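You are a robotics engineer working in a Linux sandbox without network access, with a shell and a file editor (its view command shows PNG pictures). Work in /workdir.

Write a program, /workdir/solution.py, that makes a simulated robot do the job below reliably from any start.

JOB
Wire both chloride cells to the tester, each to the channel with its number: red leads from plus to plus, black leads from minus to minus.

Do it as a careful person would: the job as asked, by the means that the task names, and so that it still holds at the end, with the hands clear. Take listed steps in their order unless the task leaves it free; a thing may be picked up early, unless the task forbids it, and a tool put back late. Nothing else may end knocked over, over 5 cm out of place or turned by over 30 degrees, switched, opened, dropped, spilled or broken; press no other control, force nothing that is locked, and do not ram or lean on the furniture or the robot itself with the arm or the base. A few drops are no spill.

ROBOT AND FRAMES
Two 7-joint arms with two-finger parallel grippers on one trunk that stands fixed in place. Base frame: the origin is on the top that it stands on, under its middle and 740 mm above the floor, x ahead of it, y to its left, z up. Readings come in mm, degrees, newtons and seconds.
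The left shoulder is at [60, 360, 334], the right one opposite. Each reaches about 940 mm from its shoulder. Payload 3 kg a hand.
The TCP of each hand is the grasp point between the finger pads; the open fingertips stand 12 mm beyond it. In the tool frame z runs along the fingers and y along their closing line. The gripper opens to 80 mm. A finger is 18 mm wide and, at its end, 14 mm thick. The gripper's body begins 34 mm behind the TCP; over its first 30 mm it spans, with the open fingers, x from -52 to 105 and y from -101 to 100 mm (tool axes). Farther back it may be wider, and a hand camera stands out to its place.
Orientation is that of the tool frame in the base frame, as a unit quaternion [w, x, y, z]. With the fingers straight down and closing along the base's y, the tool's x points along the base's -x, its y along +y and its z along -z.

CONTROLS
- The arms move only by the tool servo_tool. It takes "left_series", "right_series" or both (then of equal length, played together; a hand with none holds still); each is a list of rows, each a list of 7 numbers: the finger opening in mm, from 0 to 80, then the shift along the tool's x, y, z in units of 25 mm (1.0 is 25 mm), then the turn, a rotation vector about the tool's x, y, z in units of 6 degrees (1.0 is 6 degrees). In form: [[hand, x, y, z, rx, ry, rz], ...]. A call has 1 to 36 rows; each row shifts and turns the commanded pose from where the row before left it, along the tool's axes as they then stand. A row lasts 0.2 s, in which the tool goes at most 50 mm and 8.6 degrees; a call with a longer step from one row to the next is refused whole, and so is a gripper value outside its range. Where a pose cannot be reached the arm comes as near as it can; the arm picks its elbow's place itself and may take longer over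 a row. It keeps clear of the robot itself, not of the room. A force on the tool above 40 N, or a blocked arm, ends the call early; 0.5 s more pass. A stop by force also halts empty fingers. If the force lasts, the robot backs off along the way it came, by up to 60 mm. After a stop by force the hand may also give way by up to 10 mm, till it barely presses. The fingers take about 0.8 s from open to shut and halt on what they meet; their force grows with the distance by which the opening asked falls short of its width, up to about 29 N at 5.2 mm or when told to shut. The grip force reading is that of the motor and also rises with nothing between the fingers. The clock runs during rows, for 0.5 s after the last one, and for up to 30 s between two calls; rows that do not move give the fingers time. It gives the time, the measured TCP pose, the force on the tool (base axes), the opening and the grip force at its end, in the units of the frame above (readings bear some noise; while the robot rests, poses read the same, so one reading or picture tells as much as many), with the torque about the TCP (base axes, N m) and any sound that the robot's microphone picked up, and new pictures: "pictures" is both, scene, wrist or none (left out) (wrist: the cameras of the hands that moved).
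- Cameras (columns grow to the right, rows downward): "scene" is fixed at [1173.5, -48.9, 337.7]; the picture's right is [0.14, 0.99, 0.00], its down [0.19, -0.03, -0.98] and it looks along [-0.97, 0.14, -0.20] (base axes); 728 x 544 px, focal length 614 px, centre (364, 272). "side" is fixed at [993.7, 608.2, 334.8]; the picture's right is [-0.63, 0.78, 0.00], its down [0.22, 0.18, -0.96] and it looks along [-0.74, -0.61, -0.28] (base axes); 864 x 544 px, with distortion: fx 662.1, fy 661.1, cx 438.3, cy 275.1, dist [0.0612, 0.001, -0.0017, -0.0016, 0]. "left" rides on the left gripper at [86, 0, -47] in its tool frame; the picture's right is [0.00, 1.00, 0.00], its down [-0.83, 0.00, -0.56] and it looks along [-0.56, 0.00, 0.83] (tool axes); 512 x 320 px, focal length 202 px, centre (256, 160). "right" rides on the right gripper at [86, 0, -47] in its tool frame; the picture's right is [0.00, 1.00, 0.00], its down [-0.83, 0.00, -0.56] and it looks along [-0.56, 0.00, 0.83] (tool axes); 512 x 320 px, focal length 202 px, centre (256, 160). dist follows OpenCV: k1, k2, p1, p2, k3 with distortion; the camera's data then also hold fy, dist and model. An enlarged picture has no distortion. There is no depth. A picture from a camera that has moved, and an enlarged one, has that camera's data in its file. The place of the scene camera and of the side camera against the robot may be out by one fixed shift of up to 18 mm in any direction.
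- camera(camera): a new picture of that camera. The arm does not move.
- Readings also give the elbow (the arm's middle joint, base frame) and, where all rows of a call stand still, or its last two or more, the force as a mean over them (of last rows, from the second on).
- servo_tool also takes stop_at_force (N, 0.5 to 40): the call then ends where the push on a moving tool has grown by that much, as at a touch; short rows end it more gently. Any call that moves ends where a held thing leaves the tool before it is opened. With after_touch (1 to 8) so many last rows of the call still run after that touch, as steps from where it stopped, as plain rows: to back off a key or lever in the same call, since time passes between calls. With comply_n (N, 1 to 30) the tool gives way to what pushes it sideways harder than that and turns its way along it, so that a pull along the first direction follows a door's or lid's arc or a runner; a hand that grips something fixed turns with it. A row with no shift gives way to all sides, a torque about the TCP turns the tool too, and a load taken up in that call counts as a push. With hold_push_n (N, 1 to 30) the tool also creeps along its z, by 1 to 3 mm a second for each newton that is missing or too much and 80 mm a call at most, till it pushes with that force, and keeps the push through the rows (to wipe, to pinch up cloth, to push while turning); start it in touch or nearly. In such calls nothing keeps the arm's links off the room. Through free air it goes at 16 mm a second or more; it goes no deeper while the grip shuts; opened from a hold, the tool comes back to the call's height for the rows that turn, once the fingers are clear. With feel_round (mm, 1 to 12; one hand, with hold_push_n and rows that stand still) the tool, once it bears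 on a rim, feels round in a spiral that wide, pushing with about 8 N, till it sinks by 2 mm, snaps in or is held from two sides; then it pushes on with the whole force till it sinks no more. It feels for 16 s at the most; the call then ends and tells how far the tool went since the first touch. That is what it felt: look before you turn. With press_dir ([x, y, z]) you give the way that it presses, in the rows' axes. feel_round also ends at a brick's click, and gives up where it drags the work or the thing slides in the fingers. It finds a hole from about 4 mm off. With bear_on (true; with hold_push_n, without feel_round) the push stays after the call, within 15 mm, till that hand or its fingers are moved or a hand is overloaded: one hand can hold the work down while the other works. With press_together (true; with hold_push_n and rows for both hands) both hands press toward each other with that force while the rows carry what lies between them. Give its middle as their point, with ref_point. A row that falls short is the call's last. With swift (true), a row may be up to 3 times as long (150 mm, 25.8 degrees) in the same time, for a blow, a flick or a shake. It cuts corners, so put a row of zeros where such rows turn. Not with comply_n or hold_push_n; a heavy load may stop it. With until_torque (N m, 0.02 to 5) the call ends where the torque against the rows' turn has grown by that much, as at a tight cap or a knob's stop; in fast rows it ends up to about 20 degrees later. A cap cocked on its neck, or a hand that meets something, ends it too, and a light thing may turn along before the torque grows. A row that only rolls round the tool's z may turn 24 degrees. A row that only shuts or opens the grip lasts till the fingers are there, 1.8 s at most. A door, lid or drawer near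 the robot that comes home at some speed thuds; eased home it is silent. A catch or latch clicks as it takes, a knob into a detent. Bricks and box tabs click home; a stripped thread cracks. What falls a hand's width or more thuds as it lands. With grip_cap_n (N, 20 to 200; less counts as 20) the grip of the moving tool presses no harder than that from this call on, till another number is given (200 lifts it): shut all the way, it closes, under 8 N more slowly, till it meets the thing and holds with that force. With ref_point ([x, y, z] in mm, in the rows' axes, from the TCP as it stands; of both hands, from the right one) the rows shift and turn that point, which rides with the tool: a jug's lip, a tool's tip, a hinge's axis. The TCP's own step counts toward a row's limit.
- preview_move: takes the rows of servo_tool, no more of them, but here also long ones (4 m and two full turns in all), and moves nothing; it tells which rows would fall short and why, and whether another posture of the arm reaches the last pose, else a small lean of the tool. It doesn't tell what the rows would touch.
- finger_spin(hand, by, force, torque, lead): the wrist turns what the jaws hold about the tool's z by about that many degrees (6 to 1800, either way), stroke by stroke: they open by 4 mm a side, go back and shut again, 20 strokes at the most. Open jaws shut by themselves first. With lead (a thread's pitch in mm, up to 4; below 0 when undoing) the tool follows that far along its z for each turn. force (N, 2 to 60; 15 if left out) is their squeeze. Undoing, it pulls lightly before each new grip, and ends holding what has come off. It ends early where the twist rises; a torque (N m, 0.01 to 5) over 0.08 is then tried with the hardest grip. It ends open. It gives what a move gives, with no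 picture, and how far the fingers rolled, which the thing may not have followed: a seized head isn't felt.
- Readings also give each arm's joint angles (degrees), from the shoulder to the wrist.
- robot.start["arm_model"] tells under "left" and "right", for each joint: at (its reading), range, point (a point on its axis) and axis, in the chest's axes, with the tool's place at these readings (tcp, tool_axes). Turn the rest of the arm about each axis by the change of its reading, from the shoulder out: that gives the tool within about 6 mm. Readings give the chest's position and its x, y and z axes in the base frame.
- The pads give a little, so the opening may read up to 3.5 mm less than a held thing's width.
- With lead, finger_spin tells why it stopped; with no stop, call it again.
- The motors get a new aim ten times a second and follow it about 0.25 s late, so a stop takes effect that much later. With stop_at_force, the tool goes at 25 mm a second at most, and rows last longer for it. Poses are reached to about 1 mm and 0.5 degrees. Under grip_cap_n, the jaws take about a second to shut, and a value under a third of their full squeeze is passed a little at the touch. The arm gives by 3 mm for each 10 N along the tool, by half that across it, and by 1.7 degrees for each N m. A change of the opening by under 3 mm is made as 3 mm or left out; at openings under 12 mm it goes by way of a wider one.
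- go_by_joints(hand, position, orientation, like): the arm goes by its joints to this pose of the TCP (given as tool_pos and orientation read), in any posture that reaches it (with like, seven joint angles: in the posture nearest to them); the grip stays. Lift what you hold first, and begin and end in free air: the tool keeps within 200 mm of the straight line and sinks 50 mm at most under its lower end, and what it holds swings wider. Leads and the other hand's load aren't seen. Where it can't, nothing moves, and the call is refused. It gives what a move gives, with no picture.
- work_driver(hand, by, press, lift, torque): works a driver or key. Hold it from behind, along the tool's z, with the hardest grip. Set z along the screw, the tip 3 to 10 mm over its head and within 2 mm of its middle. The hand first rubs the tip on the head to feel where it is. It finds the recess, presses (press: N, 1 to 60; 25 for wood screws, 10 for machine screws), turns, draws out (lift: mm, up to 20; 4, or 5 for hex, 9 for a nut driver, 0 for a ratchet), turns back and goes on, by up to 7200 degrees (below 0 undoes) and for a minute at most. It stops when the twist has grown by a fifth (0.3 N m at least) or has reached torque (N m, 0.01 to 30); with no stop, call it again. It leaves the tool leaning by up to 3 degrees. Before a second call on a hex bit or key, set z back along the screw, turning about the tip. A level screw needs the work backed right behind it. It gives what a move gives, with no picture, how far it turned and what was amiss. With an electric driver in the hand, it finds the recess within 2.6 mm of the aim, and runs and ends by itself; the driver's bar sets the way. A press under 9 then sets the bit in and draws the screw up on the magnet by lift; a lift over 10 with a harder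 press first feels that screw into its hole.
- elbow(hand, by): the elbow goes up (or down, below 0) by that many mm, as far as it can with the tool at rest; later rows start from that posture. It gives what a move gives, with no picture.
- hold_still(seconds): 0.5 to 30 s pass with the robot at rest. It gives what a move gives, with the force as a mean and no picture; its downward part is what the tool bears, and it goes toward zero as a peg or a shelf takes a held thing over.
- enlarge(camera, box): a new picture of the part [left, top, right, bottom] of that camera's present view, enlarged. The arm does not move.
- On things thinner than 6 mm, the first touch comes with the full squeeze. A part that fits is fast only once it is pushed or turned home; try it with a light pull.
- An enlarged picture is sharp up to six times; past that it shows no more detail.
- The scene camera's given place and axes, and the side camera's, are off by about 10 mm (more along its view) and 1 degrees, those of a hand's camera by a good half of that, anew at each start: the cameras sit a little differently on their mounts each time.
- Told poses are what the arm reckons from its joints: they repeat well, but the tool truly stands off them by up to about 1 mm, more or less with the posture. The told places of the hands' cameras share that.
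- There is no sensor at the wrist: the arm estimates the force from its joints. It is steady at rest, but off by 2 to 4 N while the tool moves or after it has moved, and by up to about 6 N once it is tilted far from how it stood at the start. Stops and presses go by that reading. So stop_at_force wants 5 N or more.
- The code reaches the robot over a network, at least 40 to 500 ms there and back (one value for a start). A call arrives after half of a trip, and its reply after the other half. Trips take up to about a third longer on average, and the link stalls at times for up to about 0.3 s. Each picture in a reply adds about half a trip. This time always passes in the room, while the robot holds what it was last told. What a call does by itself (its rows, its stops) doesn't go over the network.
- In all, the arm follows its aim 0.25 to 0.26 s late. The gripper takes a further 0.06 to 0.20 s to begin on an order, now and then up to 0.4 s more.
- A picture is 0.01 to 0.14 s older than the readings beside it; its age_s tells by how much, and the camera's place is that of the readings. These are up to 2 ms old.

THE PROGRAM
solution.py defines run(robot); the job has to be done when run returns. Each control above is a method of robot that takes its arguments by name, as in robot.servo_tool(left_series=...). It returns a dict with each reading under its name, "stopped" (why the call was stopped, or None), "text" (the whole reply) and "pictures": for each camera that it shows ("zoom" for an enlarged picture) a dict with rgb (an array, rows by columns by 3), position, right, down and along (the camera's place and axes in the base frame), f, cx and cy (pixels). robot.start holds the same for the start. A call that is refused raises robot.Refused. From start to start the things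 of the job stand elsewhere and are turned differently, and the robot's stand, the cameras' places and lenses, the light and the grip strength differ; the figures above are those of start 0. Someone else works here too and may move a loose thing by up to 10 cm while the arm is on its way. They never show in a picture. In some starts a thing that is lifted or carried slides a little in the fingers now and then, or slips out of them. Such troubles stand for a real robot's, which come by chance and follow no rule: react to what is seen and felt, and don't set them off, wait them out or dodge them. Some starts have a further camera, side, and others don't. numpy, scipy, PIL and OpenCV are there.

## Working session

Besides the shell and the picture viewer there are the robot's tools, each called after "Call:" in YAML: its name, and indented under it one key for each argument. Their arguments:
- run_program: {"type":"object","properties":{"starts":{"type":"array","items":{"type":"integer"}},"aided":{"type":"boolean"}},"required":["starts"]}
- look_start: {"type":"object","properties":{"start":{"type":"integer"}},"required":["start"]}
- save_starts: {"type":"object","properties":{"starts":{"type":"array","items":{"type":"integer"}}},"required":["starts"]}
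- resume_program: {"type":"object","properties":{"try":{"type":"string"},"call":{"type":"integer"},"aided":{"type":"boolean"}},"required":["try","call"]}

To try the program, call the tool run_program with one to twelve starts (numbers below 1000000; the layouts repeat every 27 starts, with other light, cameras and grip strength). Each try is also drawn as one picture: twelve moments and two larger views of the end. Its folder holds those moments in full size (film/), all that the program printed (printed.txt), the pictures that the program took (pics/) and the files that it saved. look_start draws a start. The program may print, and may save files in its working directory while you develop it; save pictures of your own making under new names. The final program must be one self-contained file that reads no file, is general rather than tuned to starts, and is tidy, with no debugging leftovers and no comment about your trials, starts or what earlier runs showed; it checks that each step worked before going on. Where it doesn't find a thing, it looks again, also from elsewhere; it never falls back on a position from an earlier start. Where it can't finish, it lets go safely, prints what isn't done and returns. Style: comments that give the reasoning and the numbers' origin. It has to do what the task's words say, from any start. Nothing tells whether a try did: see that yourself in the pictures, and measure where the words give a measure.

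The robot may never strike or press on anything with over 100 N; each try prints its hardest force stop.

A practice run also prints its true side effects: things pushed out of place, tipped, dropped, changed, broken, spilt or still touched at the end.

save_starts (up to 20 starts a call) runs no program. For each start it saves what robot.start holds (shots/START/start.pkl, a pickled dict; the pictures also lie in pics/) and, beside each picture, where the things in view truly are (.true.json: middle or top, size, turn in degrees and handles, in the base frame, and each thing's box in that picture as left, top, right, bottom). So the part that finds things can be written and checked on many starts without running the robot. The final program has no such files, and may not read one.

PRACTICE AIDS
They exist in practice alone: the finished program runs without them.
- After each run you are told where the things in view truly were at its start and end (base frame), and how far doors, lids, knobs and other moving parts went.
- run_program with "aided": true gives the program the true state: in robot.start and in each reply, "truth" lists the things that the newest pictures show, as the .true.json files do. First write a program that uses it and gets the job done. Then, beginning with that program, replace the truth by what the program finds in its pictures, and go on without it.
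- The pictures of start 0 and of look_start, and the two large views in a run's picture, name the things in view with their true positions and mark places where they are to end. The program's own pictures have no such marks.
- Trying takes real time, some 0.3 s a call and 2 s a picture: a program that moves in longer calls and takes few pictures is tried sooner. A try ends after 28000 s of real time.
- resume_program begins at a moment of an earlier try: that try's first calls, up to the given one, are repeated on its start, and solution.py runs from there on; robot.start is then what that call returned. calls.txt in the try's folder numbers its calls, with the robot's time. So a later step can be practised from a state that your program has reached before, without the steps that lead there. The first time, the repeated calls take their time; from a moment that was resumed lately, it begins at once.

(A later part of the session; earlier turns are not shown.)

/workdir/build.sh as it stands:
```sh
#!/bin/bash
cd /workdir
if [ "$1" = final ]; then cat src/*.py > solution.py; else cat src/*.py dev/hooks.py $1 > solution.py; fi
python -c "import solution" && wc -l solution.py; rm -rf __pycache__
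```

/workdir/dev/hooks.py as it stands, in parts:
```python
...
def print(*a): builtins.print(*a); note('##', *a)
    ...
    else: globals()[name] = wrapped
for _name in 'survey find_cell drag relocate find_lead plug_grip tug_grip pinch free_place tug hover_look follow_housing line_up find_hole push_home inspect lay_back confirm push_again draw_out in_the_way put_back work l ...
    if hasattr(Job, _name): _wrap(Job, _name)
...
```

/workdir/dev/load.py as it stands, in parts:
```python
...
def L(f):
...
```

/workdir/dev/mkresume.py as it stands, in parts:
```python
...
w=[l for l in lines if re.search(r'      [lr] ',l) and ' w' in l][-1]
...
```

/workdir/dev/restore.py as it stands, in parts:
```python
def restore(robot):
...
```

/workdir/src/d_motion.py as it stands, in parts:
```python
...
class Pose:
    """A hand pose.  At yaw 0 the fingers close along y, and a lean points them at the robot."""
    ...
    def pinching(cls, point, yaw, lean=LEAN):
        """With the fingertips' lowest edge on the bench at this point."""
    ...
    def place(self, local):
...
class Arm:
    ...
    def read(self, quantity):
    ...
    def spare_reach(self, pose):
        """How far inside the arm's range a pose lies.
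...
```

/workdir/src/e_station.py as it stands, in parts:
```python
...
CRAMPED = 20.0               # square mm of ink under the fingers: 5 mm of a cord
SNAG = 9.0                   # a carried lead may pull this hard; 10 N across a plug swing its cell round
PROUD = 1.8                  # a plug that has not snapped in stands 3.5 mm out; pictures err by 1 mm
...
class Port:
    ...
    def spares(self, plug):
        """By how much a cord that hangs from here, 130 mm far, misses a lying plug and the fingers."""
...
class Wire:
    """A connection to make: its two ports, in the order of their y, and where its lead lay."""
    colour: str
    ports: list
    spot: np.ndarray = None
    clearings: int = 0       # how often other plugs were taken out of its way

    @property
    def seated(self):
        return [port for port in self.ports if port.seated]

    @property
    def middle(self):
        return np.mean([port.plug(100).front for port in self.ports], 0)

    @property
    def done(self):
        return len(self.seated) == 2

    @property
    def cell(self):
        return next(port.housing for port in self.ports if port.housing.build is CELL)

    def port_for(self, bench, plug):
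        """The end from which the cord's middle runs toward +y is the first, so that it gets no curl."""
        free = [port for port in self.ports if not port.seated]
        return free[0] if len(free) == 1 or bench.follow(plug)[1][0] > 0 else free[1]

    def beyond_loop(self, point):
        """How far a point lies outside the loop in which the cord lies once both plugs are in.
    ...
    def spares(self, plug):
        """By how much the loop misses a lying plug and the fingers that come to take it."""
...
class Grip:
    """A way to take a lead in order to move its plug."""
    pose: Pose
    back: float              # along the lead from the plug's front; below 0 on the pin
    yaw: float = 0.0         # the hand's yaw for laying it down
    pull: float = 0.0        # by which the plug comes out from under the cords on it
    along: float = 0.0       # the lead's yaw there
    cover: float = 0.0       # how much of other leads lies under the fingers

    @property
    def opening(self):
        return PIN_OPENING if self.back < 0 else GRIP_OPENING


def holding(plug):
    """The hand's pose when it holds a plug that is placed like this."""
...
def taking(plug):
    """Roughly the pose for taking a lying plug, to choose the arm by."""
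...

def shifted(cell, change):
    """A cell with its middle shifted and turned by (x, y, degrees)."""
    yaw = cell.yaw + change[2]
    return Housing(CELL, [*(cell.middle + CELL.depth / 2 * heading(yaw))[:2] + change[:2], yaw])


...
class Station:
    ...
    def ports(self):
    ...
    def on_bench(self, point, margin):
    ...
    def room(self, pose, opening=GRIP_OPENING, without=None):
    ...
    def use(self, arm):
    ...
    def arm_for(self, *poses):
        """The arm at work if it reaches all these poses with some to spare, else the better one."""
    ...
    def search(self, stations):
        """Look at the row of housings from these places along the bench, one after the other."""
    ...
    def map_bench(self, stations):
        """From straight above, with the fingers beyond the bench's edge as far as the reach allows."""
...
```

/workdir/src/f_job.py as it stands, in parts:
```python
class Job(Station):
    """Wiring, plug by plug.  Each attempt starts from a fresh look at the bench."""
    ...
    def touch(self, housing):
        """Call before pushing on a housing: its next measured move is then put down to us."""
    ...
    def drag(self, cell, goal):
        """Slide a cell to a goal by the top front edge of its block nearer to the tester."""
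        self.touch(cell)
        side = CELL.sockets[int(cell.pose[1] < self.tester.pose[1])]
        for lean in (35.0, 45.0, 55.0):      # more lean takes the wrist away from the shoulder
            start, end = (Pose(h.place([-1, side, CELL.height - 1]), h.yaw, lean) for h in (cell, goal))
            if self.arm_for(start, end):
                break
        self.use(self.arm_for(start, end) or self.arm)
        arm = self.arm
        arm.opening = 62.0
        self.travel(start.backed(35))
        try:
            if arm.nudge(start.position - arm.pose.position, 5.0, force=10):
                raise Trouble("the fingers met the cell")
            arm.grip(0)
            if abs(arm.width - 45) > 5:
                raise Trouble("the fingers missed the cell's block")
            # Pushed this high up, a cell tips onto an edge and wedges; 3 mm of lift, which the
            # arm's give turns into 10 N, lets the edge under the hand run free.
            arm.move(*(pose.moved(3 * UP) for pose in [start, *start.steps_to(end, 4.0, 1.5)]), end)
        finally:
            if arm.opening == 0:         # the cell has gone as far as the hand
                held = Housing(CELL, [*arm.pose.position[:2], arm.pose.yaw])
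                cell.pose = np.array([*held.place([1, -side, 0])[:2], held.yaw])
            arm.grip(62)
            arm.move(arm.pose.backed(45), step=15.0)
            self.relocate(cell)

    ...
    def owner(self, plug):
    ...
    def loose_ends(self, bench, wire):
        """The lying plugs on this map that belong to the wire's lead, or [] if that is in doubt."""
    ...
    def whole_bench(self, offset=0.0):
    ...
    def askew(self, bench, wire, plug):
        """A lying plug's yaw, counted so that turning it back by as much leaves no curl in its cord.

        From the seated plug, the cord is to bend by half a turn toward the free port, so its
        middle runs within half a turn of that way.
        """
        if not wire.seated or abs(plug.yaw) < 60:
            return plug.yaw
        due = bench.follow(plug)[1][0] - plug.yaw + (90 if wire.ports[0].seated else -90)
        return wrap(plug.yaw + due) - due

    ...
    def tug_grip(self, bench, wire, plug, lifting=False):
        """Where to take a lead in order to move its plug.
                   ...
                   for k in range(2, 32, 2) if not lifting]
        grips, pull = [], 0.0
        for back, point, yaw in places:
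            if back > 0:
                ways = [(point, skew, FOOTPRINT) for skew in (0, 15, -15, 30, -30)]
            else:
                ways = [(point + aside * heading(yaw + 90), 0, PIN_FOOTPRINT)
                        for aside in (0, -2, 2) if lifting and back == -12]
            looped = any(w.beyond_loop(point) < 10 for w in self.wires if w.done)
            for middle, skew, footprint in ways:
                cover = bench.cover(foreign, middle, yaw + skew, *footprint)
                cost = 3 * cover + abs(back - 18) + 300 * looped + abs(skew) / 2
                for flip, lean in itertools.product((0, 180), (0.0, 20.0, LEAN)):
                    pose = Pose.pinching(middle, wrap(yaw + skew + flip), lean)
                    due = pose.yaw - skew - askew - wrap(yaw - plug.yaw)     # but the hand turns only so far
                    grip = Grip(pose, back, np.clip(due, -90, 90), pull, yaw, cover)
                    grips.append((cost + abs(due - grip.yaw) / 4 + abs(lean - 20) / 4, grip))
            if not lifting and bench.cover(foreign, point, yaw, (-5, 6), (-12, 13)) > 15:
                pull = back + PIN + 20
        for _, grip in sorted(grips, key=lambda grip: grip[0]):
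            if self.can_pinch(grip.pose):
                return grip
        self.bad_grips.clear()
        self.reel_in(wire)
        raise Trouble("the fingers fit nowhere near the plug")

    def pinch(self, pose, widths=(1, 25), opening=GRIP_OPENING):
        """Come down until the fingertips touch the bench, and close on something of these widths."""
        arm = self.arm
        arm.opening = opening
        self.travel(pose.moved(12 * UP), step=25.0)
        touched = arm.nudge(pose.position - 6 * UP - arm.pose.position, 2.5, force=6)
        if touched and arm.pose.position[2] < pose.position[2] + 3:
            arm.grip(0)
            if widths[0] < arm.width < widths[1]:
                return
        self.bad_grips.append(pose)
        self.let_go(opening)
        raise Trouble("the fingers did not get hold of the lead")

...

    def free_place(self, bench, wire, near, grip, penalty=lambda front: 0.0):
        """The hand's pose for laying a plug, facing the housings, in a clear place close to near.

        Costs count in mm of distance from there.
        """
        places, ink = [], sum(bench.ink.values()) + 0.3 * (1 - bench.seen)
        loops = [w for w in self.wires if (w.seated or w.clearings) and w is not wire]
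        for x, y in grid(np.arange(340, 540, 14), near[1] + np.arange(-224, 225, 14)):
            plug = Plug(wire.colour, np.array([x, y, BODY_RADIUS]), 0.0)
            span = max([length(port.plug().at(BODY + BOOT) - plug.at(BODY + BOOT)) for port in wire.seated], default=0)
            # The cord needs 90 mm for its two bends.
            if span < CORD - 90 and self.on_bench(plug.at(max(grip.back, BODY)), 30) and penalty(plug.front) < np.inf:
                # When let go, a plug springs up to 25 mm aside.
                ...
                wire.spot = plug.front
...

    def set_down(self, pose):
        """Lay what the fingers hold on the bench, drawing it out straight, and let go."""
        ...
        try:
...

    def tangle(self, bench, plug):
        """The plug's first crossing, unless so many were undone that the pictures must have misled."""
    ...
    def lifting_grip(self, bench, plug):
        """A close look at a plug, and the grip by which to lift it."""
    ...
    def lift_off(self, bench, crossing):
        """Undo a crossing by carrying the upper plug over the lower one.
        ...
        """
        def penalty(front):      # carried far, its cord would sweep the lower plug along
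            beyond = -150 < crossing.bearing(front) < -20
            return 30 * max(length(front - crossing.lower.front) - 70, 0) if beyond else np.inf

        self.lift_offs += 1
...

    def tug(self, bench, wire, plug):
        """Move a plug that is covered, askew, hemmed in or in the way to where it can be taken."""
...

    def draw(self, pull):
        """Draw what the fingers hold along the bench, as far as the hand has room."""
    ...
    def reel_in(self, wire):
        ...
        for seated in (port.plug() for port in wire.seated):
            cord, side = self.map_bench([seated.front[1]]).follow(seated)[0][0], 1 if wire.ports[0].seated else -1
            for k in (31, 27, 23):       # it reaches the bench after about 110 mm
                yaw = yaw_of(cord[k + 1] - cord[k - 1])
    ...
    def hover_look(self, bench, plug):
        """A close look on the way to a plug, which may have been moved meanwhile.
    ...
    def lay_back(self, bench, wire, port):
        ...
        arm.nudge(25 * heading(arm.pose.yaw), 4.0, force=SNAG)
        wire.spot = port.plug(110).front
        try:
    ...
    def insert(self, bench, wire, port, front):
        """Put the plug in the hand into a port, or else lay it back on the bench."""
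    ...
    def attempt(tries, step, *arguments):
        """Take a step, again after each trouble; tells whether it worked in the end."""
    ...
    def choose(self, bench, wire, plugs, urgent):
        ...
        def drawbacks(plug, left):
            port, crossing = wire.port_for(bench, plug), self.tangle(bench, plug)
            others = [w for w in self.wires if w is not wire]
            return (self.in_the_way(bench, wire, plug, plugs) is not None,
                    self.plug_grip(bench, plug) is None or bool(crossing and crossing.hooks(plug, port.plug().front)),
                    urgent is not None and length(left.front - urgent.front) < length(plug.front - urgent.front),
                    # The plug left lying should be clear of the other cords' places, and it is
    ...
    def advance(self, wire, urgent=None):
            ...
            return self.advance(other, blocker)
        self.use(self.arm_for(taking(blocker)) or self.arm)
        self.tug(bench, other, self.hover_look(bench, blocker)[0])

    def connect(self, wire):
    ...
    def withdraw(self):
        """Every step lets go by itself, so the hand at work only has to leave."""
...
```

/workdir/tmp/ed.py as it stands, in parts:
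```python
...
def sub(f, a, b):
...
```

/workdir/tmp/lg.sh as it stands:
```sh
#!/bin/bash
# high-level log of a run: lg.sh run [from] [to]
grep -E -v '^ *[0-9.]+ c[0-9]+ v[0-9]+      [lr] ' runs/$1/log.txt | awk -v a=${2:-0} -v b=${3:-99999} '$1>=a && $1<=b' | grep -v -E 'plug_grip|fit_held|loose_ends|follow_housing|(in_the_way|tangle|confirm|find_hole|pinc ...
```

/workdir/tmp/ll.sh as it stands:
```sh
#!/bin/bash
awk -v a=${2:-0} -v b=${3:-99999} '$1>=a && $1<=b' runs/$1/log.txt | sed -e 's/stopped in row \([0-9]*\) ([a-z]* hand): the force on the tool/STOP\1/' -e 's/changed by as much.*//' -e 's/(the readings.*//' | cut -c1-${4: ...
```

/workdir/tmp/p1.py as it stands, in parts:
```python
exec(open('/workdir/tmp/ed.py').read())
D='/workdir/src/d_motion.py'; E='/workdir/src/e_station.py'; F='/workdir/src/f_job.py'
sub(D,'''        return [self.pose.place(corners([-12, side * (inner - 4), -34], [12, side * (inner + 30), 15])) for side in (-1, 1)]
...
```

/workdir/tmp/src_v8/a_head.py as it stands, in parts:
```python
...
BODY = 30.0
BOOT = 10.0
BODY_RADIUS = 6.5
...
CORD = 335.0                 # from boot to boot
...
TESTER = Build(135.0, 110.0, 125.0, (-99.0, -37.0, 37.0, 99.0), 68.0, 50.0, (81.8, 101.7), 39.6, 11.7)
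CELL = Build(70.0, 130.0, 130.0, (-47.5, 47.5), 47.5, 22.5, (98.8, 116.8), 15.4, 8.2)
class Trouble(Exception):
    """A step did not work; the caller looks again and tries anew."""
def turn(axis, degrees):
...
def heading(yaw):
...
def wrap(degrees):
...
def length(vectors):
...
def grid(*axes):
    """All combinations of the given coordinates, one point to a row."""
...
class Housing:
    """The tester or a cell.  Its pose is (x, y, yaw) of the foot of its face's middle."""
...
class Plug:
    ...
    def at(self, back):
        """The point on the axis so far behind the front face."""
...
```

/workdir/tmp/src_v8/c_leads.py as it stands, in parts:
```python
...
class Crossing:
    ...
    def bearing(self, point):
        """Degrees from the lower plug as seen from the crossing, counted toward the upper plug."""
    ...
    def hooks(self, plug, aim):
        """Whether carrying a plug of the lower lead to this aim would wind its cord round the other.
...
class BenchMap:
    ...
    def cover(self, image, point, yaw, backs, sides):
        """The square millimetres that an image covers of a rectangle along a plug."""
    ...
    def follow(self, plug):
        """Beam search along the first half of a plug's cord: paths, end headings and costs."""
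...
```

View /workdir/tmp/v.png

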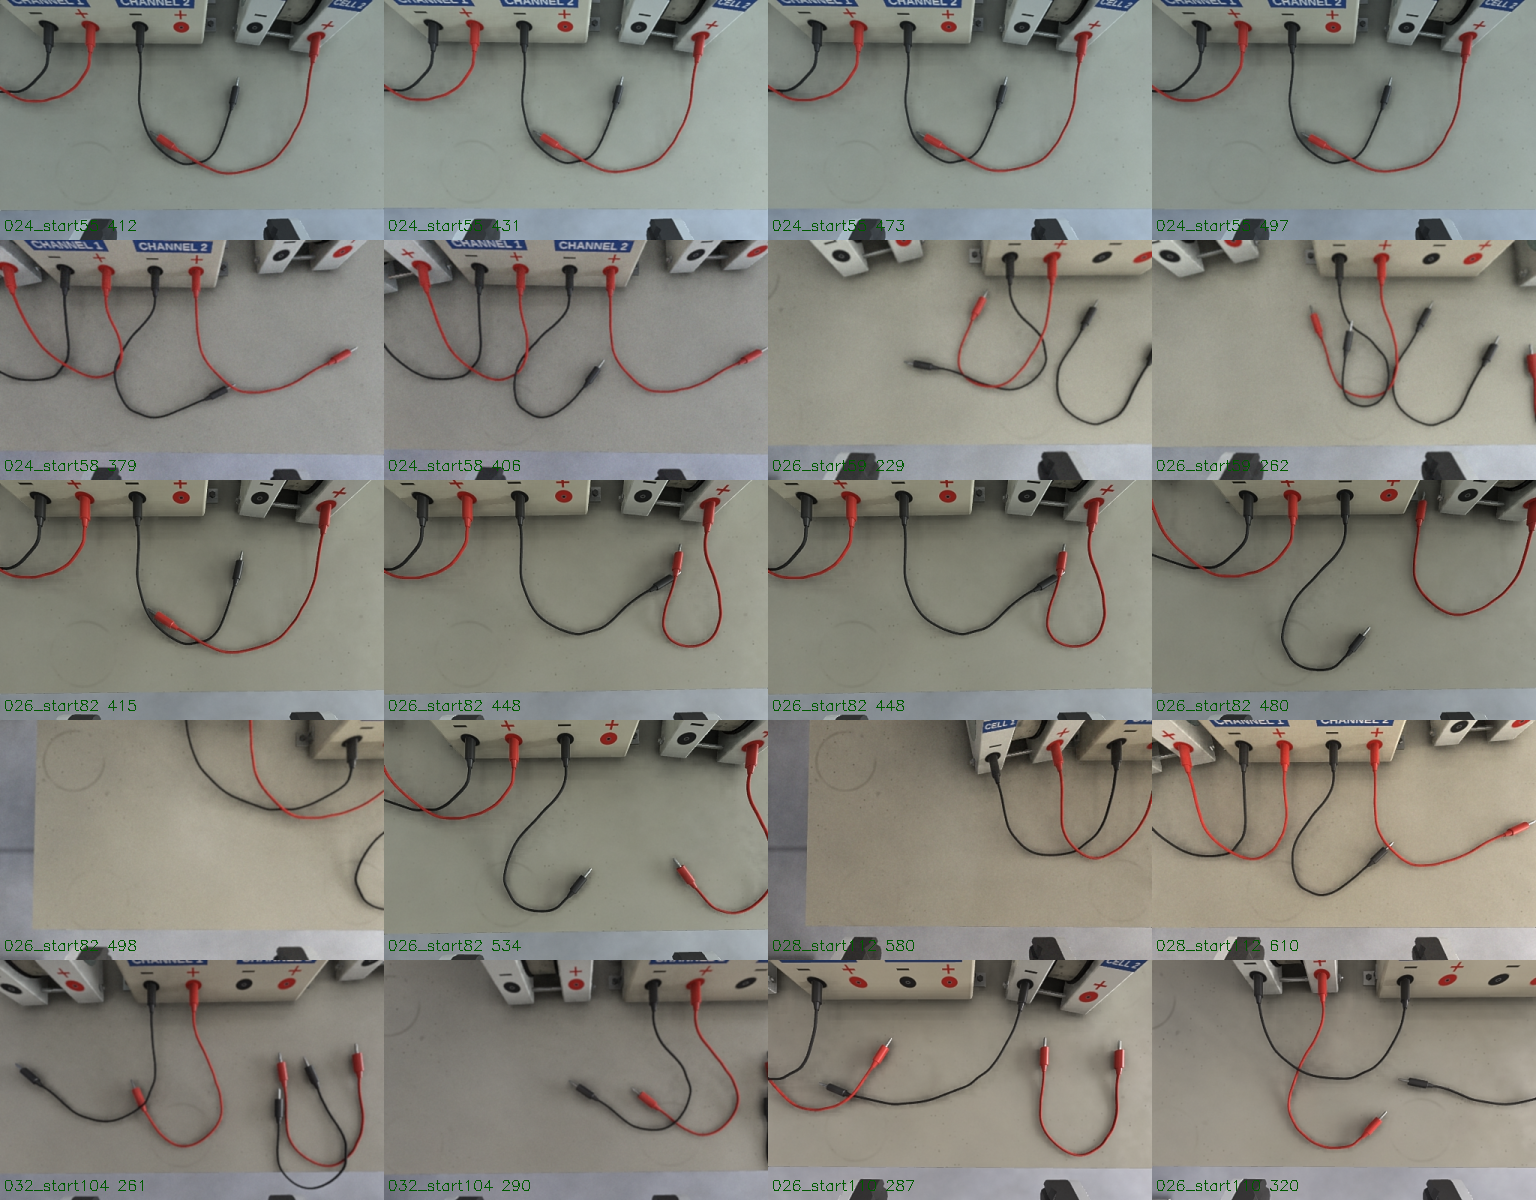

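```bash
cd /workdir && cp -r src tmp/src_v9 && python - <<'E'
import sys; sys.path.insert(0,'tmp')
from ed import sub
S,J='src/e_station.py','src/f_job.py'
sub(S,'''    @property
    def middle(self):
        return np.mean([port.plug(100).front for port in self.ports], 0)
''','''    @property
    def free(self):
        return [port for port in self.ports if not port.seated]

    @property
    def way(self):
        """The sign of y in which the cord is to run from its one seated plug."""
        return 1 if self.ports[0].seated else -1

    @property
    def middle(self):
        return np.mean([port.plug(READY).front for port in self.ports], 0)
''')
sub(S,'''        free = [port for port in self.ports if not port.seated]
        return free[0] if len(free) == 1 or bench.follow(plug)[1][0] > 0 else free[1]
''','''        return self.free[0] if self.seated or bench.follow(plug)[1][0] > 0 else self.free[1]
''')
sub(S,'''SNAG = 9.0 ''','''READY = 110.0                # a plug is laid so far before its socket, clear of the hand's way in
SNAG = 9.0 ''')
sub(S,'''    yaw: float = 0.0         # the hand's yaw for laying it down
''','''    yaw: float = 0.0         # the hand's yaw that would make the plug face the housings
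''')
sub(J,'''        due = bench.follow(plug)[1][0] - plug.yaw + (90 if wire.ports[0].seated else -90)''','''        due = bench.follow(plug)[1][0] - plug.yaw + 90 * wire.way''')
sub(J,'''            looped = any(w.beyond_loop(point) < 10 for w in self.wires if w.done)
''','''            looped = any(w.beyond_loop(point) < 10 for w in self.wires if w.done)
            # The trace runs on over the bare bench where it has lost a cord at a kink.
            doubts = (back > BODY and bench.cover(bench.ink[plug.colour], point, yaw, (-5, 6), (-5, 6)) < 12) + sum(
                length((point - bad.position)[:2]) < 15 for bad in self.bad_grips)
''')
sub(J,'''                cost = 3 * cover + abs(back - 18) + 300 * looped + abs(skew) / 2
''','''                cost = 3 * cover + abs(back - 18) + 300 * looped + 200 * doubts + abs(skew) / 2
''')
sub(J,'''                    due = pose.yaw - skew - askew - wrap(yaw - plug.yaw)     # but the hand turns only so far
                    grip = Grip(pose, back, np.clip(due, -90, 90), pull, yaw, cover)
                    grips.append((cost + abs(due - grip.yaw) / 4 + abs(lean - 20) / 4, grip))
''','''                    grip = Grip(pose, back, pose.yaw - skew - askew - wrap(yaw - plug.yaw), pull, yaw, cover)
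                    grips.append((cost + max(abs(grip.yaw) - 90, 0) / 4 + abs(lean - 20) / 4, grip))
''')
s=open(J).read()
a=s.index('    def free_place('); b=s.index('    def set_down(')
s=s[:a]+'''    def free_place(self, bench, wire, near, grip, penalty=lambda plug: 0.0, yaw=0.0):
        """The hand's pose for laying a plug with this yaw in a clear place close to near.

        Costs count in mm of distance from there.  A lead that is not begun keeps clear of the
        loops that will be hung first, and one that is begun of those that hang already.
        """
        places, ink = [], sum(bench.ink.values()) + 0.3 * (1 - bench.seen)
        loops = [w for w in self.wires if w is not wire and (w.done or not wire.seated and (w.seated or w.clearings))]
        for x, y in grid(np.arange(340, 540, 14), near[1] + np.arange(-224, 225, 14)):
            plug = Plug(wire.colour, np.array([x, y, BODY_RADIUS]), yaw)
            cost = length(plug.front[:2] - near[:2]) + penalty(plug) + sum(intrusion(loop, plug) for loop in loops)
            for port in wire.seated:
                span = (plug.at(BODY + BOOT) - port.plug().at(BODY + BOOT)) @ turn("z", port.housing.yaw)
                # Bending by half a turn takes up 90 mm of the cord, which kinks within less than 80 mm.
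                cost += np.inf if length(span) > CORD - 90 + abs(yaw) / 2 else 4 * max(80 - wire.way * span[1], 0)
            if cost < np.inf and self.on_bench(plug.at(max(grip.back, BODY)), 30):
                places.append((cost + bench.cover(ink, plug.front, yaw, (-20, 60), (-36, 37)) / 2, plug))
        for _, plug in sorted(places, key=lambda place: place[0]):
            pose = Pose.pinching(plug.at(grip.back), np.clip(grip.yaw + yaw, -90, 90), grip.pose.lean)
            if min(self.room(holding(plug)), self.room(pose)) > 25 and self.arm.spare_reach(pose) > 0:
                wire.spot = plug.front
                return pose
        raise Trouble("there is no free place for a plug")

'''+s[b:]
a=s.index('    def tug(self'); b=s.index('    def draw(self')
s=s[:a]+'''    def tug(self, bench, wire, plug, zones=()):
        """Move a plug that is covered, askew, hemmed in or within these zones to where it can be taken."""
        def penalty(place):      # it stays 50 mm to its own side of the lead's other plug
            cost = sum(30 * max(50 - (place.front - twin)[1] * np.sign((plug.front - twin)[1]), 0) for twin in twins)
            hooked = bool(crossing) and crossing.hooks(plug, place.front)
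            return cost + 500 * hooked + sum(intrusion(zone, place) for zone in zones)

        twins = [other.front for other in self.loose_ends(bench, wire) if length(other.at(15) - plug.at(15)) > 15]
        aim, crossing = wire.port_for(bench, plug).plug().front, self.tangle(bench, plug)
        if crossing and crossing.hooks(plug, aim):
            return self.lift_off(bench, crossing)
        grip = self.tug_grip(bench, wire, plug)
        self.use(self.arm_for(grip.pose))
        near = np.array([np.clip(plug.front[0], 420, 470), np.clip(aim[1], plug.front[1] - 300, plug.front[1] + 300)])
        goal = self.free_place(bench, wire, near, grip, penalty)
        self.pinch(grip.pose)
        self.draw(grip.pull * heading(grip.along))
        self.set_down(goal)

    def swing_out(self, bench, wire, plug, zone):
        """Lay the loose end of a begun lead sideways beyond a zone, with its cord in a quarter circle."""
        grip = self.lifting_grip(bench, plug)
        near = wire.seated[0].plug().front + [215, 230 * wire.way, 0]
        goal = self.free_place(bench, wire, near, grip, lambda place: intrusion(zone, place), -80.0 * wire.way)
        self.pinch(grip.pose, opening=grip.opening)
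        self.set_down(goal)

    def make_way(self, bench, wire, plug, blocker):
        """Move a plug that is in the way of another and cannot be plugged in yet.

        The loose end of a begun lead must not be carried back toward its seated end, for the
        cord would fold.  It goes on toward its port if that takes it clear, and else outward.
        """
        other, crossing = self.owner(blocker), self.tangle(bench, plug)
        moves = [(other, blocker, wire if wire.seated else wire.port_for(bench, plug))]
        if wire.seated and other.seated and other.spares(plug) < 0:      # either may give way, best the upper
            moves.insert(0 if crossing and crossing.upper is plug else 1, (wire, plug, other))
        for mover, end, zone in moves:
            if not mover.seated or max(zone.spares(end), zone.spares(mover.free[0].plug(READY))) > 0:
                self.use(self.arm_for(taking(end)) or self.arm)
                return self.tug(bench, mover, self.hover_look(bench, end)[0], [zone])
        self.swing_out(bench, *moves[0])

'''+s[b:]
open(J,'w').write(s)
sub(J,'''        def penalty(front):      # carried far, its cord would sweep the lower plug along
            beyond = -150 < crossing.bearing(front) < -20
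            return 30 * max(length(front - crossing.lower.front) - 70, 0) if beyond else np.inf
''','''        def penalty(place):      # carried far, its cord would sweep the lower plug along
            beyond = -150 < crossing.bearing(place.front) < -20
            return 30 * max(length(place.front - crossing.lower.front) - 70, 0) if beyond else np.inf
''')
sub(J,'''            cord, side = self.map_bench([seated.front[1]]).follow(seated)[0][0], 1 if wire.ports[0].seated else -1
''','''            cord, side = self.map_bench([seated.front[1]]).follow(seated)[0][0], wire.way
''')
sub(J,'wire.spot = port.plug(110).front','wire.spot = port.plug(READY).front')
sub(J,'''        self.use(self.arm_for(taking(blocker)) or self.arm)
        self.tug(bench, other, self.hover_look(bench, blocker)[0])
''','''        self.make_way(bench, wire, plug, blocker)
''')
sub(J,'''            others = [w for w in self.wires if w is not wire]
''','''            others, last = [w for w in self.wires if w is not wire], next(p for p in wire.ports if p is not port)
''')
sub(J,'''                    urgent is not None and length(left''','''                    # Left where another cord is to hang, the second plug should be bound out of there.
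                    any(max(w.spares(left), w.spares(last.plug(READY))) < 0 for w in others if len(w.seated) == 1),
                    urgent is not None and length(left''')
sub(S,'''def shifted(cell, change):''','''def intrusion(zone, plug):
    """The cost of laying a plug where a port's or wire's cord hangs; let go, it springs up to 25 mm aside."""
    return 10 * max(25 - zone.spares(plug), 0)


def shifted(cell, change):''')
sub(J,'''        """Slide a cell to a goal by the top front edge of its block nearer to the tester."""
        self.touch(cell)
        side = CELL.sockets[int(cell.pose[1] < self.tester.pose[1])]
        for lean in (35.0, 45.0, 55.0):      # more lean takes the wrist away from the shoulder
            start, end = (Pose(h.place([-1, side, CELL.height - 1]), h.yaw, lean) for h in (cell, goal))
            if self.arm_for(start, end):
                break
        self.use(self.arm_for(start, end) or self.arm)
''','''        """Slide a cell to a goal by the top front edge of a block, best the one nearer to the tester."""
        self.touch(cell)
        # More lean takes the wrist away from the shoulder.
        for side, lean in itertools.product(np.sign(self.tester.pose[1] - cell.pose[1]) * np.flip(CELL.sockets),
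                                            (35.0, 45.0, 55.0)):
            start, end = (Pose(h.place([-1, side, CELL.height - 1]), h.yaw, lean) for h in (cell, goal))
            if self.arm_for(start, end) and min(self.room(pose, 62.0, without=cell) for pose in (start, end)) > 1:
                break
        else:
            raise Trouble("the hand cannot get at the cell")
        self.use(self.arm_for(start, end))
''')
sub('dev/hooks.py',"reel_in choose tangle'","reel_in choose tangle swing_out make_way'")
open('dev/hooks.py','a').write('''
FLIP = False
_al = Job.allot_leads
def allot_leads(self):
    _al(self)
    if FLIP: self.use(next(a for a in self.arms if a is not self.arm)); self.map_bench([self.tester.pose[1] + 250 * self.arm.side])
Job.allot_leads = allot_leads
''')
E
./build.sh; cat dev/bench.py dev/mkresume.py; grep -h ' drag \[' runs/02[4-9]*/log.txt runs/03*/log.txt | grep -v '!!' | wc -l
```

```text
1954 solution.py
exec(open('/workdir/dev/load.py').read())
class FakeArm(Arm):
    def __init__(s,p): s.p=p
    pose=property(lambda s: Pose(s.p['tool'], wrap(yaw_of(s.p['axes'][:,1])-90), float(np.degrees(np.arctan2(s.p['axes'][2,0],-s.p['axes'][2,2])))))
    width=property(lambda s: s.p['width'])
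def bench_of(run,*ns):
    b=BenchMap()
    for n in ns:
        p=L(glob.glob(f'/workdir/runs/{run}/v{n:03d}_*.pkl')[0]); v=View(p,p['mount'])
        hs=[Housing(TESTER if t else CELL,q) for t,q in p['housings']]
        hid=FakeArm(p).finger_shadows()+[h.place(corners(np.array(lo)-2,np.array(hi)+2)) for h in hs for lo,hi in h.blocks()]
        b.add(v,hid)
    return b
def paint(b):
    im=np.full((*b.SIZE,3),255.); im-=b.ink['black'][...,None]*255; im-=b.ink['red'][...,None]*[255,255,0]
    return (im.clip(0,255)*(.8+.2*b.seen[...,None])).astype(np.uint8)
def crop(im,b,pt,r=90,k=3):
    i,j=(np.array(pt[:2])-b.ORIGIN).astype(int); im=cv2.copyMakeBorder(im,r,r,r,r,0)
    return cv2.resize(im[i:i+2*r,j:j+2*r],None,fx=k,fy=k,interpolation=cv2.INTER_NEAREST)
"""mkresume.py RUN CALL: writes dev/restore.py, which rebuilds the Job's state at that call."""
import sys,re,glob,pickle,numpy as np
run,call=sys.argv[1],int(sys.argv[2])
lines=[l for l in open(f'runs/{run}/log.txt') if int(l.split()[1][1:])<=call]
vmax=int(lines[-1].split()[2][1:])
mounts={}; arm=None
side={}
for l in lines:
    m=re.search(r' v(\d+)      ([lr]) ',l)
    if m: arm=m[2]; side[int(m[1])+1]=arm
for f in sorted(glob.glob(f'runs/{run}/v*.pkl')):
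    n=int(f.split('/v')[1][:3])
    if n>vmax: break
    p=pickle.load(open(f,'rb')); mounts[side.get(n,arm)]=p['mount'].tolist(); H=[(bool(t),h.tolist()) for t,h in p['housings']]
seated=sorted({m[1] for l in lines for m in [re.search(r'(?:confirm|inspect) \[(.*?)\] -> (None|-?[01]\.)',l)] if m and not ('inspect' in l and m[2]=='None')})
spots={}
for l in lines:
    m=re.search(r'find_lead \[Wire\((.*?)\)\] -> .*?Plug\(. \[(.*?)\]',l)
    if m: spots[m[1]]=[float(x) for x in m[2].split()]+[6.5]
w=[l for l in lines if re.search(r'      [lr] ',l) and ' w' in l][-1]
open('dev/restore.py','w').write(f'''
def restore(robot):
    job = Job(robot); _job.append(job); _calls[0] = {call}
    robot.start.setdefault("pictures", {{}})
    for a in job.arms:
        a.mount = np.array({mounts}[a.name[0]])
        robot.start["pictures"][a.name] = robot.camera(camera=a.name)["pictures"][a.name]
        a.opening = 80.0 if a.width > 70 else GRIP_OPENING
    job.arm = job.arms[{int(arm=="l")}]
    hs = [Housing(TESTER if t else CELL, p) for t, p in {H}]
    job.tester, job.cells = hs[0], sorted(hs[1:], key=lambda h: h.pose[1])
    for number, cell, side in zip((1, 2), job.cells, (-1, 1)):
        for index, (colour, pole) in enumerate(zip(COLOURS, ("minus", "plus"))):
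            ports = [Port(f"cell {{number}} {{pole}}", cell, index), Port(f"channel {{number}} {{pole}}", job.tester, index + 1 + side)]
            job.wires.append(Wire(colour, sorted(ports, key=lambda port: port.plug().front[1])))
    for port in job.ports: port.seated = port.name in {seated}
    for w in job.wires: w.spot = np.array({spots}.get(w.ports[0].name, w.middle))
    return job
''')
print(open('dev/restore.py').read()[-700:])
68
```

```bash
cd /workdir && cat dev/load.py && cat > tmp/dragchk.py <<'E'
exec(open('/workdir/dev/load.py').read())
import re,types
for f in sorted(glob.glob('runs/02[4-9]*/log.txt')+glob.glob('runs/03*/log.txt')):
    seen=set()
    for l in open(f):
        m=re.search(r' v(\d+) drag \[H\[([^\]]*)\], H\[([^\]]*)\]\] (..)',l)
        if not m or m[2] in seen: continue
        p=L(glob.glob(f[:-7]+f'v{int(m[1]):03d}_*.pkl')[0])
        j=Job(types.SimpleNamespace(start={})); hs=[Housing(TESTER if t else CELL,q) for t,q in p['housings']]
        j.tester=hs[0]; cell,goal=(Housing(CELL,np.array(g.split(),float)) for g in (m[2],m[3])); j.cells=[cell]
        out=[]
        for side, lean in itertools.product(np.sign(j.tester.pose[1] - cell.pose[1]) * np.flip(CELL.sockets),(35.0, 45.0, 55.0)):
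            s,e=(Pose(h.place([-1, side, CELL.height - 1]), h.yaw, lean) for h in (cell, goal))
            r=min(j.room(q,62.0,without=cell) for q in (s,e)); a=j.arm_for(s,e)
            out.append((side,lean,round(r),a and round(min(a.spare_reach(s),a.spare_reach(e)))))
            if a and r>1: break
        if len(out)>1 or out[0][2]<6: print(f.split('/')[1],m[2],m[3],m[4],[tuple(map(lambda x: x and float(x),o)) for o in out[::max(1,len(out)-1)]])
        if m[4]=='!!': break
E
python tmp/dragchk.py
```

```text
import glob,json,pickle,sys,os,time
for _f in sorted(glob.glob('/workdir/src/*.py')): exec(compile(open(_f).read(),_f,'exec'))
np.set_printoptions(suppress=True,linewidth=200,precision=2)
def L(f):
    if f.endswith('.pkl'): return pickle.load(open(f,'rb'))
    p={k:(np.array(v) if isinstance(v,list) else v) for k,v in json.load(open(f[:-4]+'.json')).items()}; p['rgb']=cv2.imread(f)[:,:,::-1]; return p
Z6=np.zeros(6)
024_start58  322. -381.   15.  330.8 -384.3   12.  -> [(47.5, 35.0, 5.0, 61.0)]
026_start58  321.8 -381.2   15.5  330.6 -384.5   12.5 -> [(47.5, 35.0, 5.0, 60.0)]
026_start85  320.2 -379.4   15.3  325.7 -386.     9.3 -> [(47.5, 35.0, 4.0, 59.0)]
028_start42 238.7 -75.1  26.7  245.6 -148.7   -0.3 -> [(47.5, 35.0, 5.0, 85.0)]
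032_start131 299.4  51.9 -34.7 337.1  73.5 -13.7 !! [(-47.5, 35.0, 0, 113.0), (47.5, 35.0, 20.0, 179.0)]
```

```bash
cd /workdir && tmp/ll.sh 032_start23 508 517 150 | tail -12; grep -E '^(26[0-4]) ' runs/032_start23/calls.txt | cut -c1-100; tmp/ll.sh 026_start82 408 416 150 | grep '      [lr] ' | tail -3; cat tmp/x1.py | head -20
```

```text
 510.9 c258 v68      r move<let_go<insert 5 [323.8 174.7  83.7] y6.9 l40.2 w23.5 F [-3.4  3.6  1.9]  
 512.2 c259 v68      r move<travel<inspect 3 [360.2 177.5  83.4] y6.8 l40.0 w23.5 F [-0.7  2.   3.6]  
 512.2 c260 v69 follow_housing [H[281.7 120.5   6.8]] -> None
 512.2 c261 v70 inspect [cell 2 plus] -> -0.2
 512.2 c261 v70 confirm [cell 2 plus] -> None
 516.3 c262 v70      r move<travel<map_bench 11 [561.7 -50.  242.7] y-0.1 l36.1 w79.8 F [-1.1  3.1  2.7]  
 516.3 c263 v71 loose_ends [, Wire(channel 2 minus), [Plug(b [384.8  68.6] -24 s0.94)]]
 516.3 c263 v71 find_lead [Wire(channel 2 minus)] -> [, [Plug(b [384.8  68.6] -24 s0.94)]]
 516.3 c263 v71 tangle [, Plug(b [384.8  68.6] -24 s0.94)] -> X(black on top at [476.9  21.5])
 516.3 c263 v71 choose [, Wire(channel 2 minus), [Plug(b [384.8  68.6] -24 s0.94)], None] -> Plug(b [384.8  68.6] -24 s0.94)
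 516.3 c263 v71 in_the_way [, Wire(channel 2 minus), Plug(b [384.8  68.6] -24 s0.94), [Plug(b [384.8  68.6] -24 s0.94)]] -> Plug(r [419.7 -61.6] 54 s1
 516.3 c263 v71 in_the_way [, Wire(channel 2 plus), Plug(r [419.7 -61.6] 54 s1.00)] -> Plug(b [384.8  68.6] -24 s0.94)
260 512.4 s camera
261 512.7 s enlarge
262 516.3 s servo_tool
263 516.5 s enlarge
264 520.0 s servo_tool
 410.3 c224 v63      l move<let_go<insert 5 [376.2 448.1  83.9] y-8.3 l40.0 w24.3 F [1.7 0.3 0.7]  
 411.6 c225 v63      l move<travel<inspect 3 [412.7 441.1  83.4] y-8.4 l40.1 w24.3 F [1.  1.  0.5]  
 415.3 c228 v65      l move<travel<map_bench 10 [561.4 262.7 240.8] y0.2 l36.0 w80.1 F [1.3 0.7 2.2]  


def run(robot):
    job = restore(robot)
    wire = next(w for w in job.wires if w.ports[0].name == "cell 1 plus")
    job.attempt(1, job.reel_in, wire)
    job.attempt(4, job.connect, wire)
```

```bash
cd /workdir && cat > tmp/x1.py <<'E'


def run(robot):
    job = restore(robot)
    for wire in sorted(job.wires, key=lambda w: w.middle[1]):
        if not wire.done:
            job.attempt(3, job.connect, wire)
    job.whole_bench()
    job.withdraw()
E
python dev/mkresume.py 032_start23 262 | tail -5 | cut -c1-200; cat dev/restore.py tmp/x1.py > tmp/x.py; ./build.sh tmp/x.py
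```

```text
            job.wires.append(Wire(colour, sorted(ports, key=lambda port: port.plug().front[1])))
    for port in job.ports: port.seated = port.name in ['cell 1 minus', 'cell 1 plus', 'cell 2 plus', 'channel 1 minus', 'channel 1 plus', 'channel 2 minus']
    for w in job.wires: w.spot = np.array({'cell 1 minus': [545.4, -446.2, 6.5], 'cell 1 plus': [437.4, -195.5, 6.5], 'channel 2 minus': [422.2, 13.1, 6.5], 'channel 2 plus': [413.5, -45.5, 6.5]}.get(
    return job

1981 solution.py
```

Call:
resume_program:
  try: "032_start23"
  call: 262
  aided: true

```text
start 23: the program ran to its end; ended at 673 s after 81 calls; force stops 1, the hardest at 40 N; side effects: none; picture: runs/033_start23/film.png
truly, at the start (base frame, mm): black lead middle [543.0, -405.0, 3.0]; black plug middle [436.0, -466.0, 7.0], turned 89.0 degrees; black plug middle [439.0, -342.0, 7.0], turned 89.0 degrees; red lead middle [549.0, -182.0, 3.0]; red plug middle [471.0, -281.0, 7.0], turned 113.0 degrees; red plug middle [432.0, -165.0, 7.0], turned 116.0 degrees; black lead middle [515.0, -83.0, 5.0]; black plug middle [397.0, -106.0, 7.0], turned 72.0 degrees; black plug middle [429.0, 2.0, 7.0], turned 74.0 degrees; red lead middle [528.0, 25.0, 3.0]; red plug middle [427.0, -44.0, 7.0], turned 91.0 degrees; red plug middle [418.0, 79.0, 7.0], turned 95.0 degrees; chloride cell middle [250.0, -411.0, 72.0], turned 92.0 degrees
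truly, at the end (base frame, mm): black lead middle [421.0, -351.0, 24.0]; black plug middle [327.0, -456.0, 45.0], turned 92.0 degrees; black plug middle [326.0, -249.0, 45.0], turned 90.0 degrees; red lead middle [424.0, -275.0, 23.0]; red plug middle [324.0, -361.0, 45.0], turned 92.0 degrees; red plug middle [326.0, -187.0, 45.0], turned 90.0 degrees; black lead middle [408.0, -11.0, 25.0]; black plug middle [326.0, -113.0, 45.0], turned 90.0 degrees; black plug middle [299.0, 77.0, 45.0], turned 97.0 degrees; red lead middle [394.0, 71.0, 25.0]; red plug middle [326.0, -51.0, 45.0], turned 90.0 degrees; red plug middle [287.0, 171.0, 45.0], turned 97.0 degrees; chloride cell middle [250.0, -411.0, 72.0], turned 92.0 degrees
```

```bash
cd /workdir && tmp/lg.sh 033_start23 0 900 165 | grep -v -E 'line_up|hover_look|choose'; grep -B2 -A2 'force on the tool' runs/033_start23/log.txt | grep -v 'changed by' | grep -i -B2 -A1 'stopped' | cut -c1-220; python tmp/maps.py 033_start23 0 330 map,hover 4
```

```text
 522.1 c266 v2 find_lead [Wire(channel 2 minus)] -> [, [Plug(b [384.8  68.6] -24 s0.94)]]
 522.1 c266 v2 tangle [, Plug(b [384.8  68.6] -24 s0.94)] -> X(black on top at [476.4  21.8])
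 522.1 c266 v2 in_the_way [, Wire(channel 2 minus), Plug(b [384.8  68.6] -24 s0.94), [Plug(b [384.8  68.6] -24 s0.94)]] -> Plug(r [419.7 -61.6] 54 s1.00)
 522.1 c266 v2 in_the_way [, Wire(channel 2 plus), Plug(r [419.7 -61.6] 54 s1.00)] -> Plug(b [384.8  68.6] -24 s0.94)
 522.1 c266 v2 tangle [, Plug(b [384.8  68.6] -24 s0.94)] -> X(black on top at [476.4  21.8])
 525.6 c268 v3 tug_grip [, Wire(channel 2 minus), Plug(b [385.8  69.5] -28 s1.00)] -> Grip(Pose([397.9  63.2  14.4] y-28 l20) b18 y-0 p0)
 525.6 c268 v3 free_place [, Wire(channel 2 minus), [529.9 115.4  45. ], Grip(Pose([397.9  63.2  14.4] y-28 l20) b18 y-0 p0), , -80.0] -> Pose([538.4 102.   14.4] y-
 547.5 c275 v3 swing_out [, Wire(channel 2 minus), Plug(b [384.8  68.6] -24 s0.94), Wire(channel 2 plus)] -> None
 547.5 c275 v3 make_way [, Wire(channel 2 minus), Plug(b [384.8  68.6] -24 s0.94), Plug(r [419.7 -61.6] 54 s1.00)] -> None
 551.0 c277 v4 find_lead [Wire(channel 2 minus)] -> [, [Plug(b [538.5 113.5] -90 s1.00)]]
 551.0 c277 v4 in_the_way [, Wire(channel 2 minus), Plug(b [538.5 113.5] -90 s1.00), [Plug(b [538.5 113.5] -90 s1.00)]] -> Plug(r [422.4 -61.2] 66 s1.00)
 553.4 c279 v5 find_lead [Wire(channel 2 plus)] -> [, [Plug(r [420.4 -63.2] 66 s1.00)]]
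 604.3 c309 v11 find_lead [Wire(channel 2 minus)] -> [, [Plug(b [538.5 113.5] -90 s1.00)]]
5
```

View /workdir/tmp/v.png

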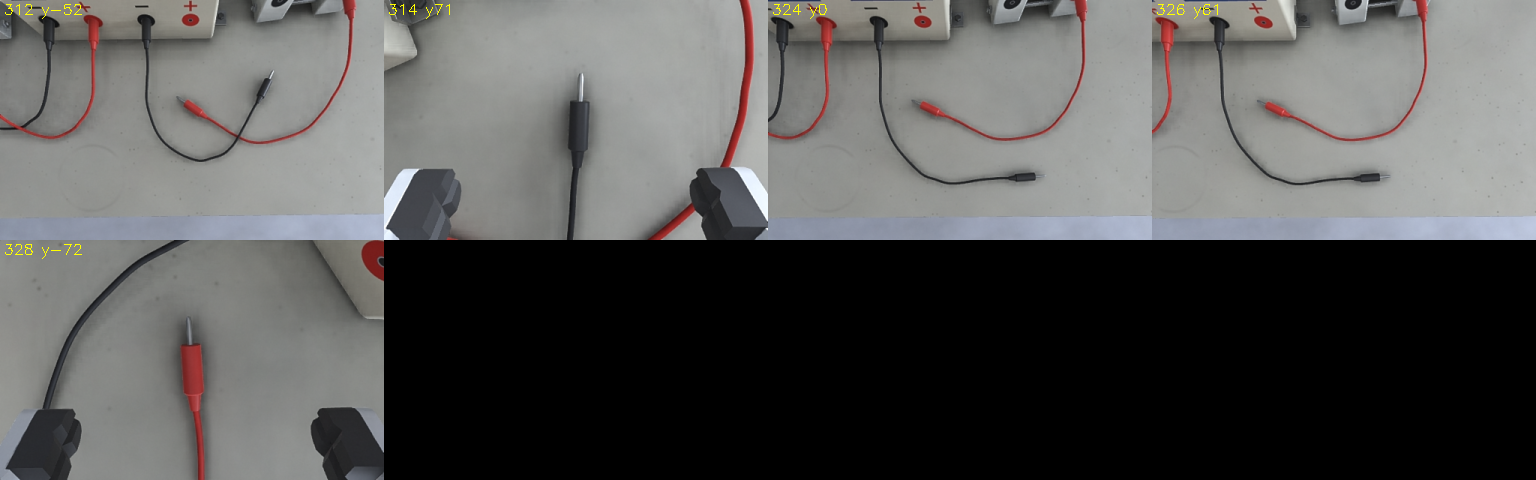

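```bash
cd /workdir && for r in runs/02[4-9]*/log.txt runs/03*/log.txt; do grep -H -E 'stopped in row' $r | grep -v -E 'changed by as much|left the tool' | grep -E '      [lr] ' | sed -e 's/runs.//; s/.log.txt//' -e 's/stopped in row/SR/' | cut -c1-215; done
```

```text
024_start54: 308.8 c160 v49      l nudge<pinch 8 [478.8  -3.8  14.8] y91.2 l39.9 w24.5 F [-0.5  1.1  3.3] SR 7 (left hand): the force on the tool passed its limit at 40 N (the readings are from after the stop); the 
026_start85: 254.8 c145 v44      r grip<let_go<pinch 3 [ 383.6 -125.3   25.6] y-24.0 l40.1 w24.0 F [ 0.1 -1.8  2.5] SR 1 (right hand): the force on the tool passed its limit at 40 N (the readings are from after the 
028_start44: 247.0 c132 v40      r nudge<pinch 8 [ 458.5 -450.8   15.1] y63.6 l40.1 w23.9 F [ 2.1 -0.8  0.5] SR 7 (right hand): the force on the tool passed its limit at 40 N (the readings are from after the stop); 
032_start131: 654.2 c336 v90      r nudge<drag 8 [276.8   8.5 140.3] y-34.8 l35.1 w61.5 F [0.8 2.  1.6] SR 7 (right hand): the force on the tool passed its limit at 40 N (the readings are from after the stop); the c
032_start131: 979.7 c518 v152      r nudge<drag 7 [278.1   8.5 140.1] y-34.5 l35.1 w61.5 F [0.5 0.8 0.2] SR 6 (right hand): the force on the tool passed its limit at 40 N (the readings are from after the stop); the 
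032_start131:1037.3 c548 v161      r nudge<drag 7 [277.4   9.1 140.5] y-34.7 l35.2 w61.5 F [0.  1.7 2.5] SR 6 (right hand): the force on the tool passed its limit at 40 N (the readings are from after the stop); the 
032_start23: 164.4 c86 v30      r nudge<pinch 7 [ 464.4 -286.9   15. ] y39.1 l19.9 w23.5 F [ 0.2 -0.8  1.3] SR 6 (right hand): the force on the tool passed its limit at 40 N (the readings are from after the stop); t
```

```bash
cd /workdir && python - <<'E'
import sys; sys.path.insert(0,'tmp')
from ed import sub
sub('src/f_job.py','arm.pose.position, 2.5, force=6)','arm.pose.position, 1.6, force=6)')
E
./build.sh; cat > tmp/sum.py <<'E'
import re,glob,sys
# sum.py 034 -> one line for each start
for f in sorted(glob.glob(f'runs/{sys.argv[1]}_*/log.txt'),key=lambda f:int(re.search(r'start(\d+)',f)[1])):
    s=open(f).read(); n=int(re.search(r'start(\d+)',f)[1])
    hl=[l for l in s.splitlines() if not re.match(r' *[\d.]+ c\d+ v\d+      [lr] ',l)]
    c=lambda k: sum(f' {k} [' in l for l in hl)
    print(n,f'L{n%27}',hl[-1].split()[0],' '.join(f'{k}{c(k)}' for k in 'tug lift_off part swing_out make_way drag push_again lay_back reel_in'.split() if c(k)),'40N'*s.count('passed its limit'),[l.split('## ')[1][:60] for l in hl if '## ' in l and 'Both' not in l][:4])
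E
```

```text
1954 solution.py
```

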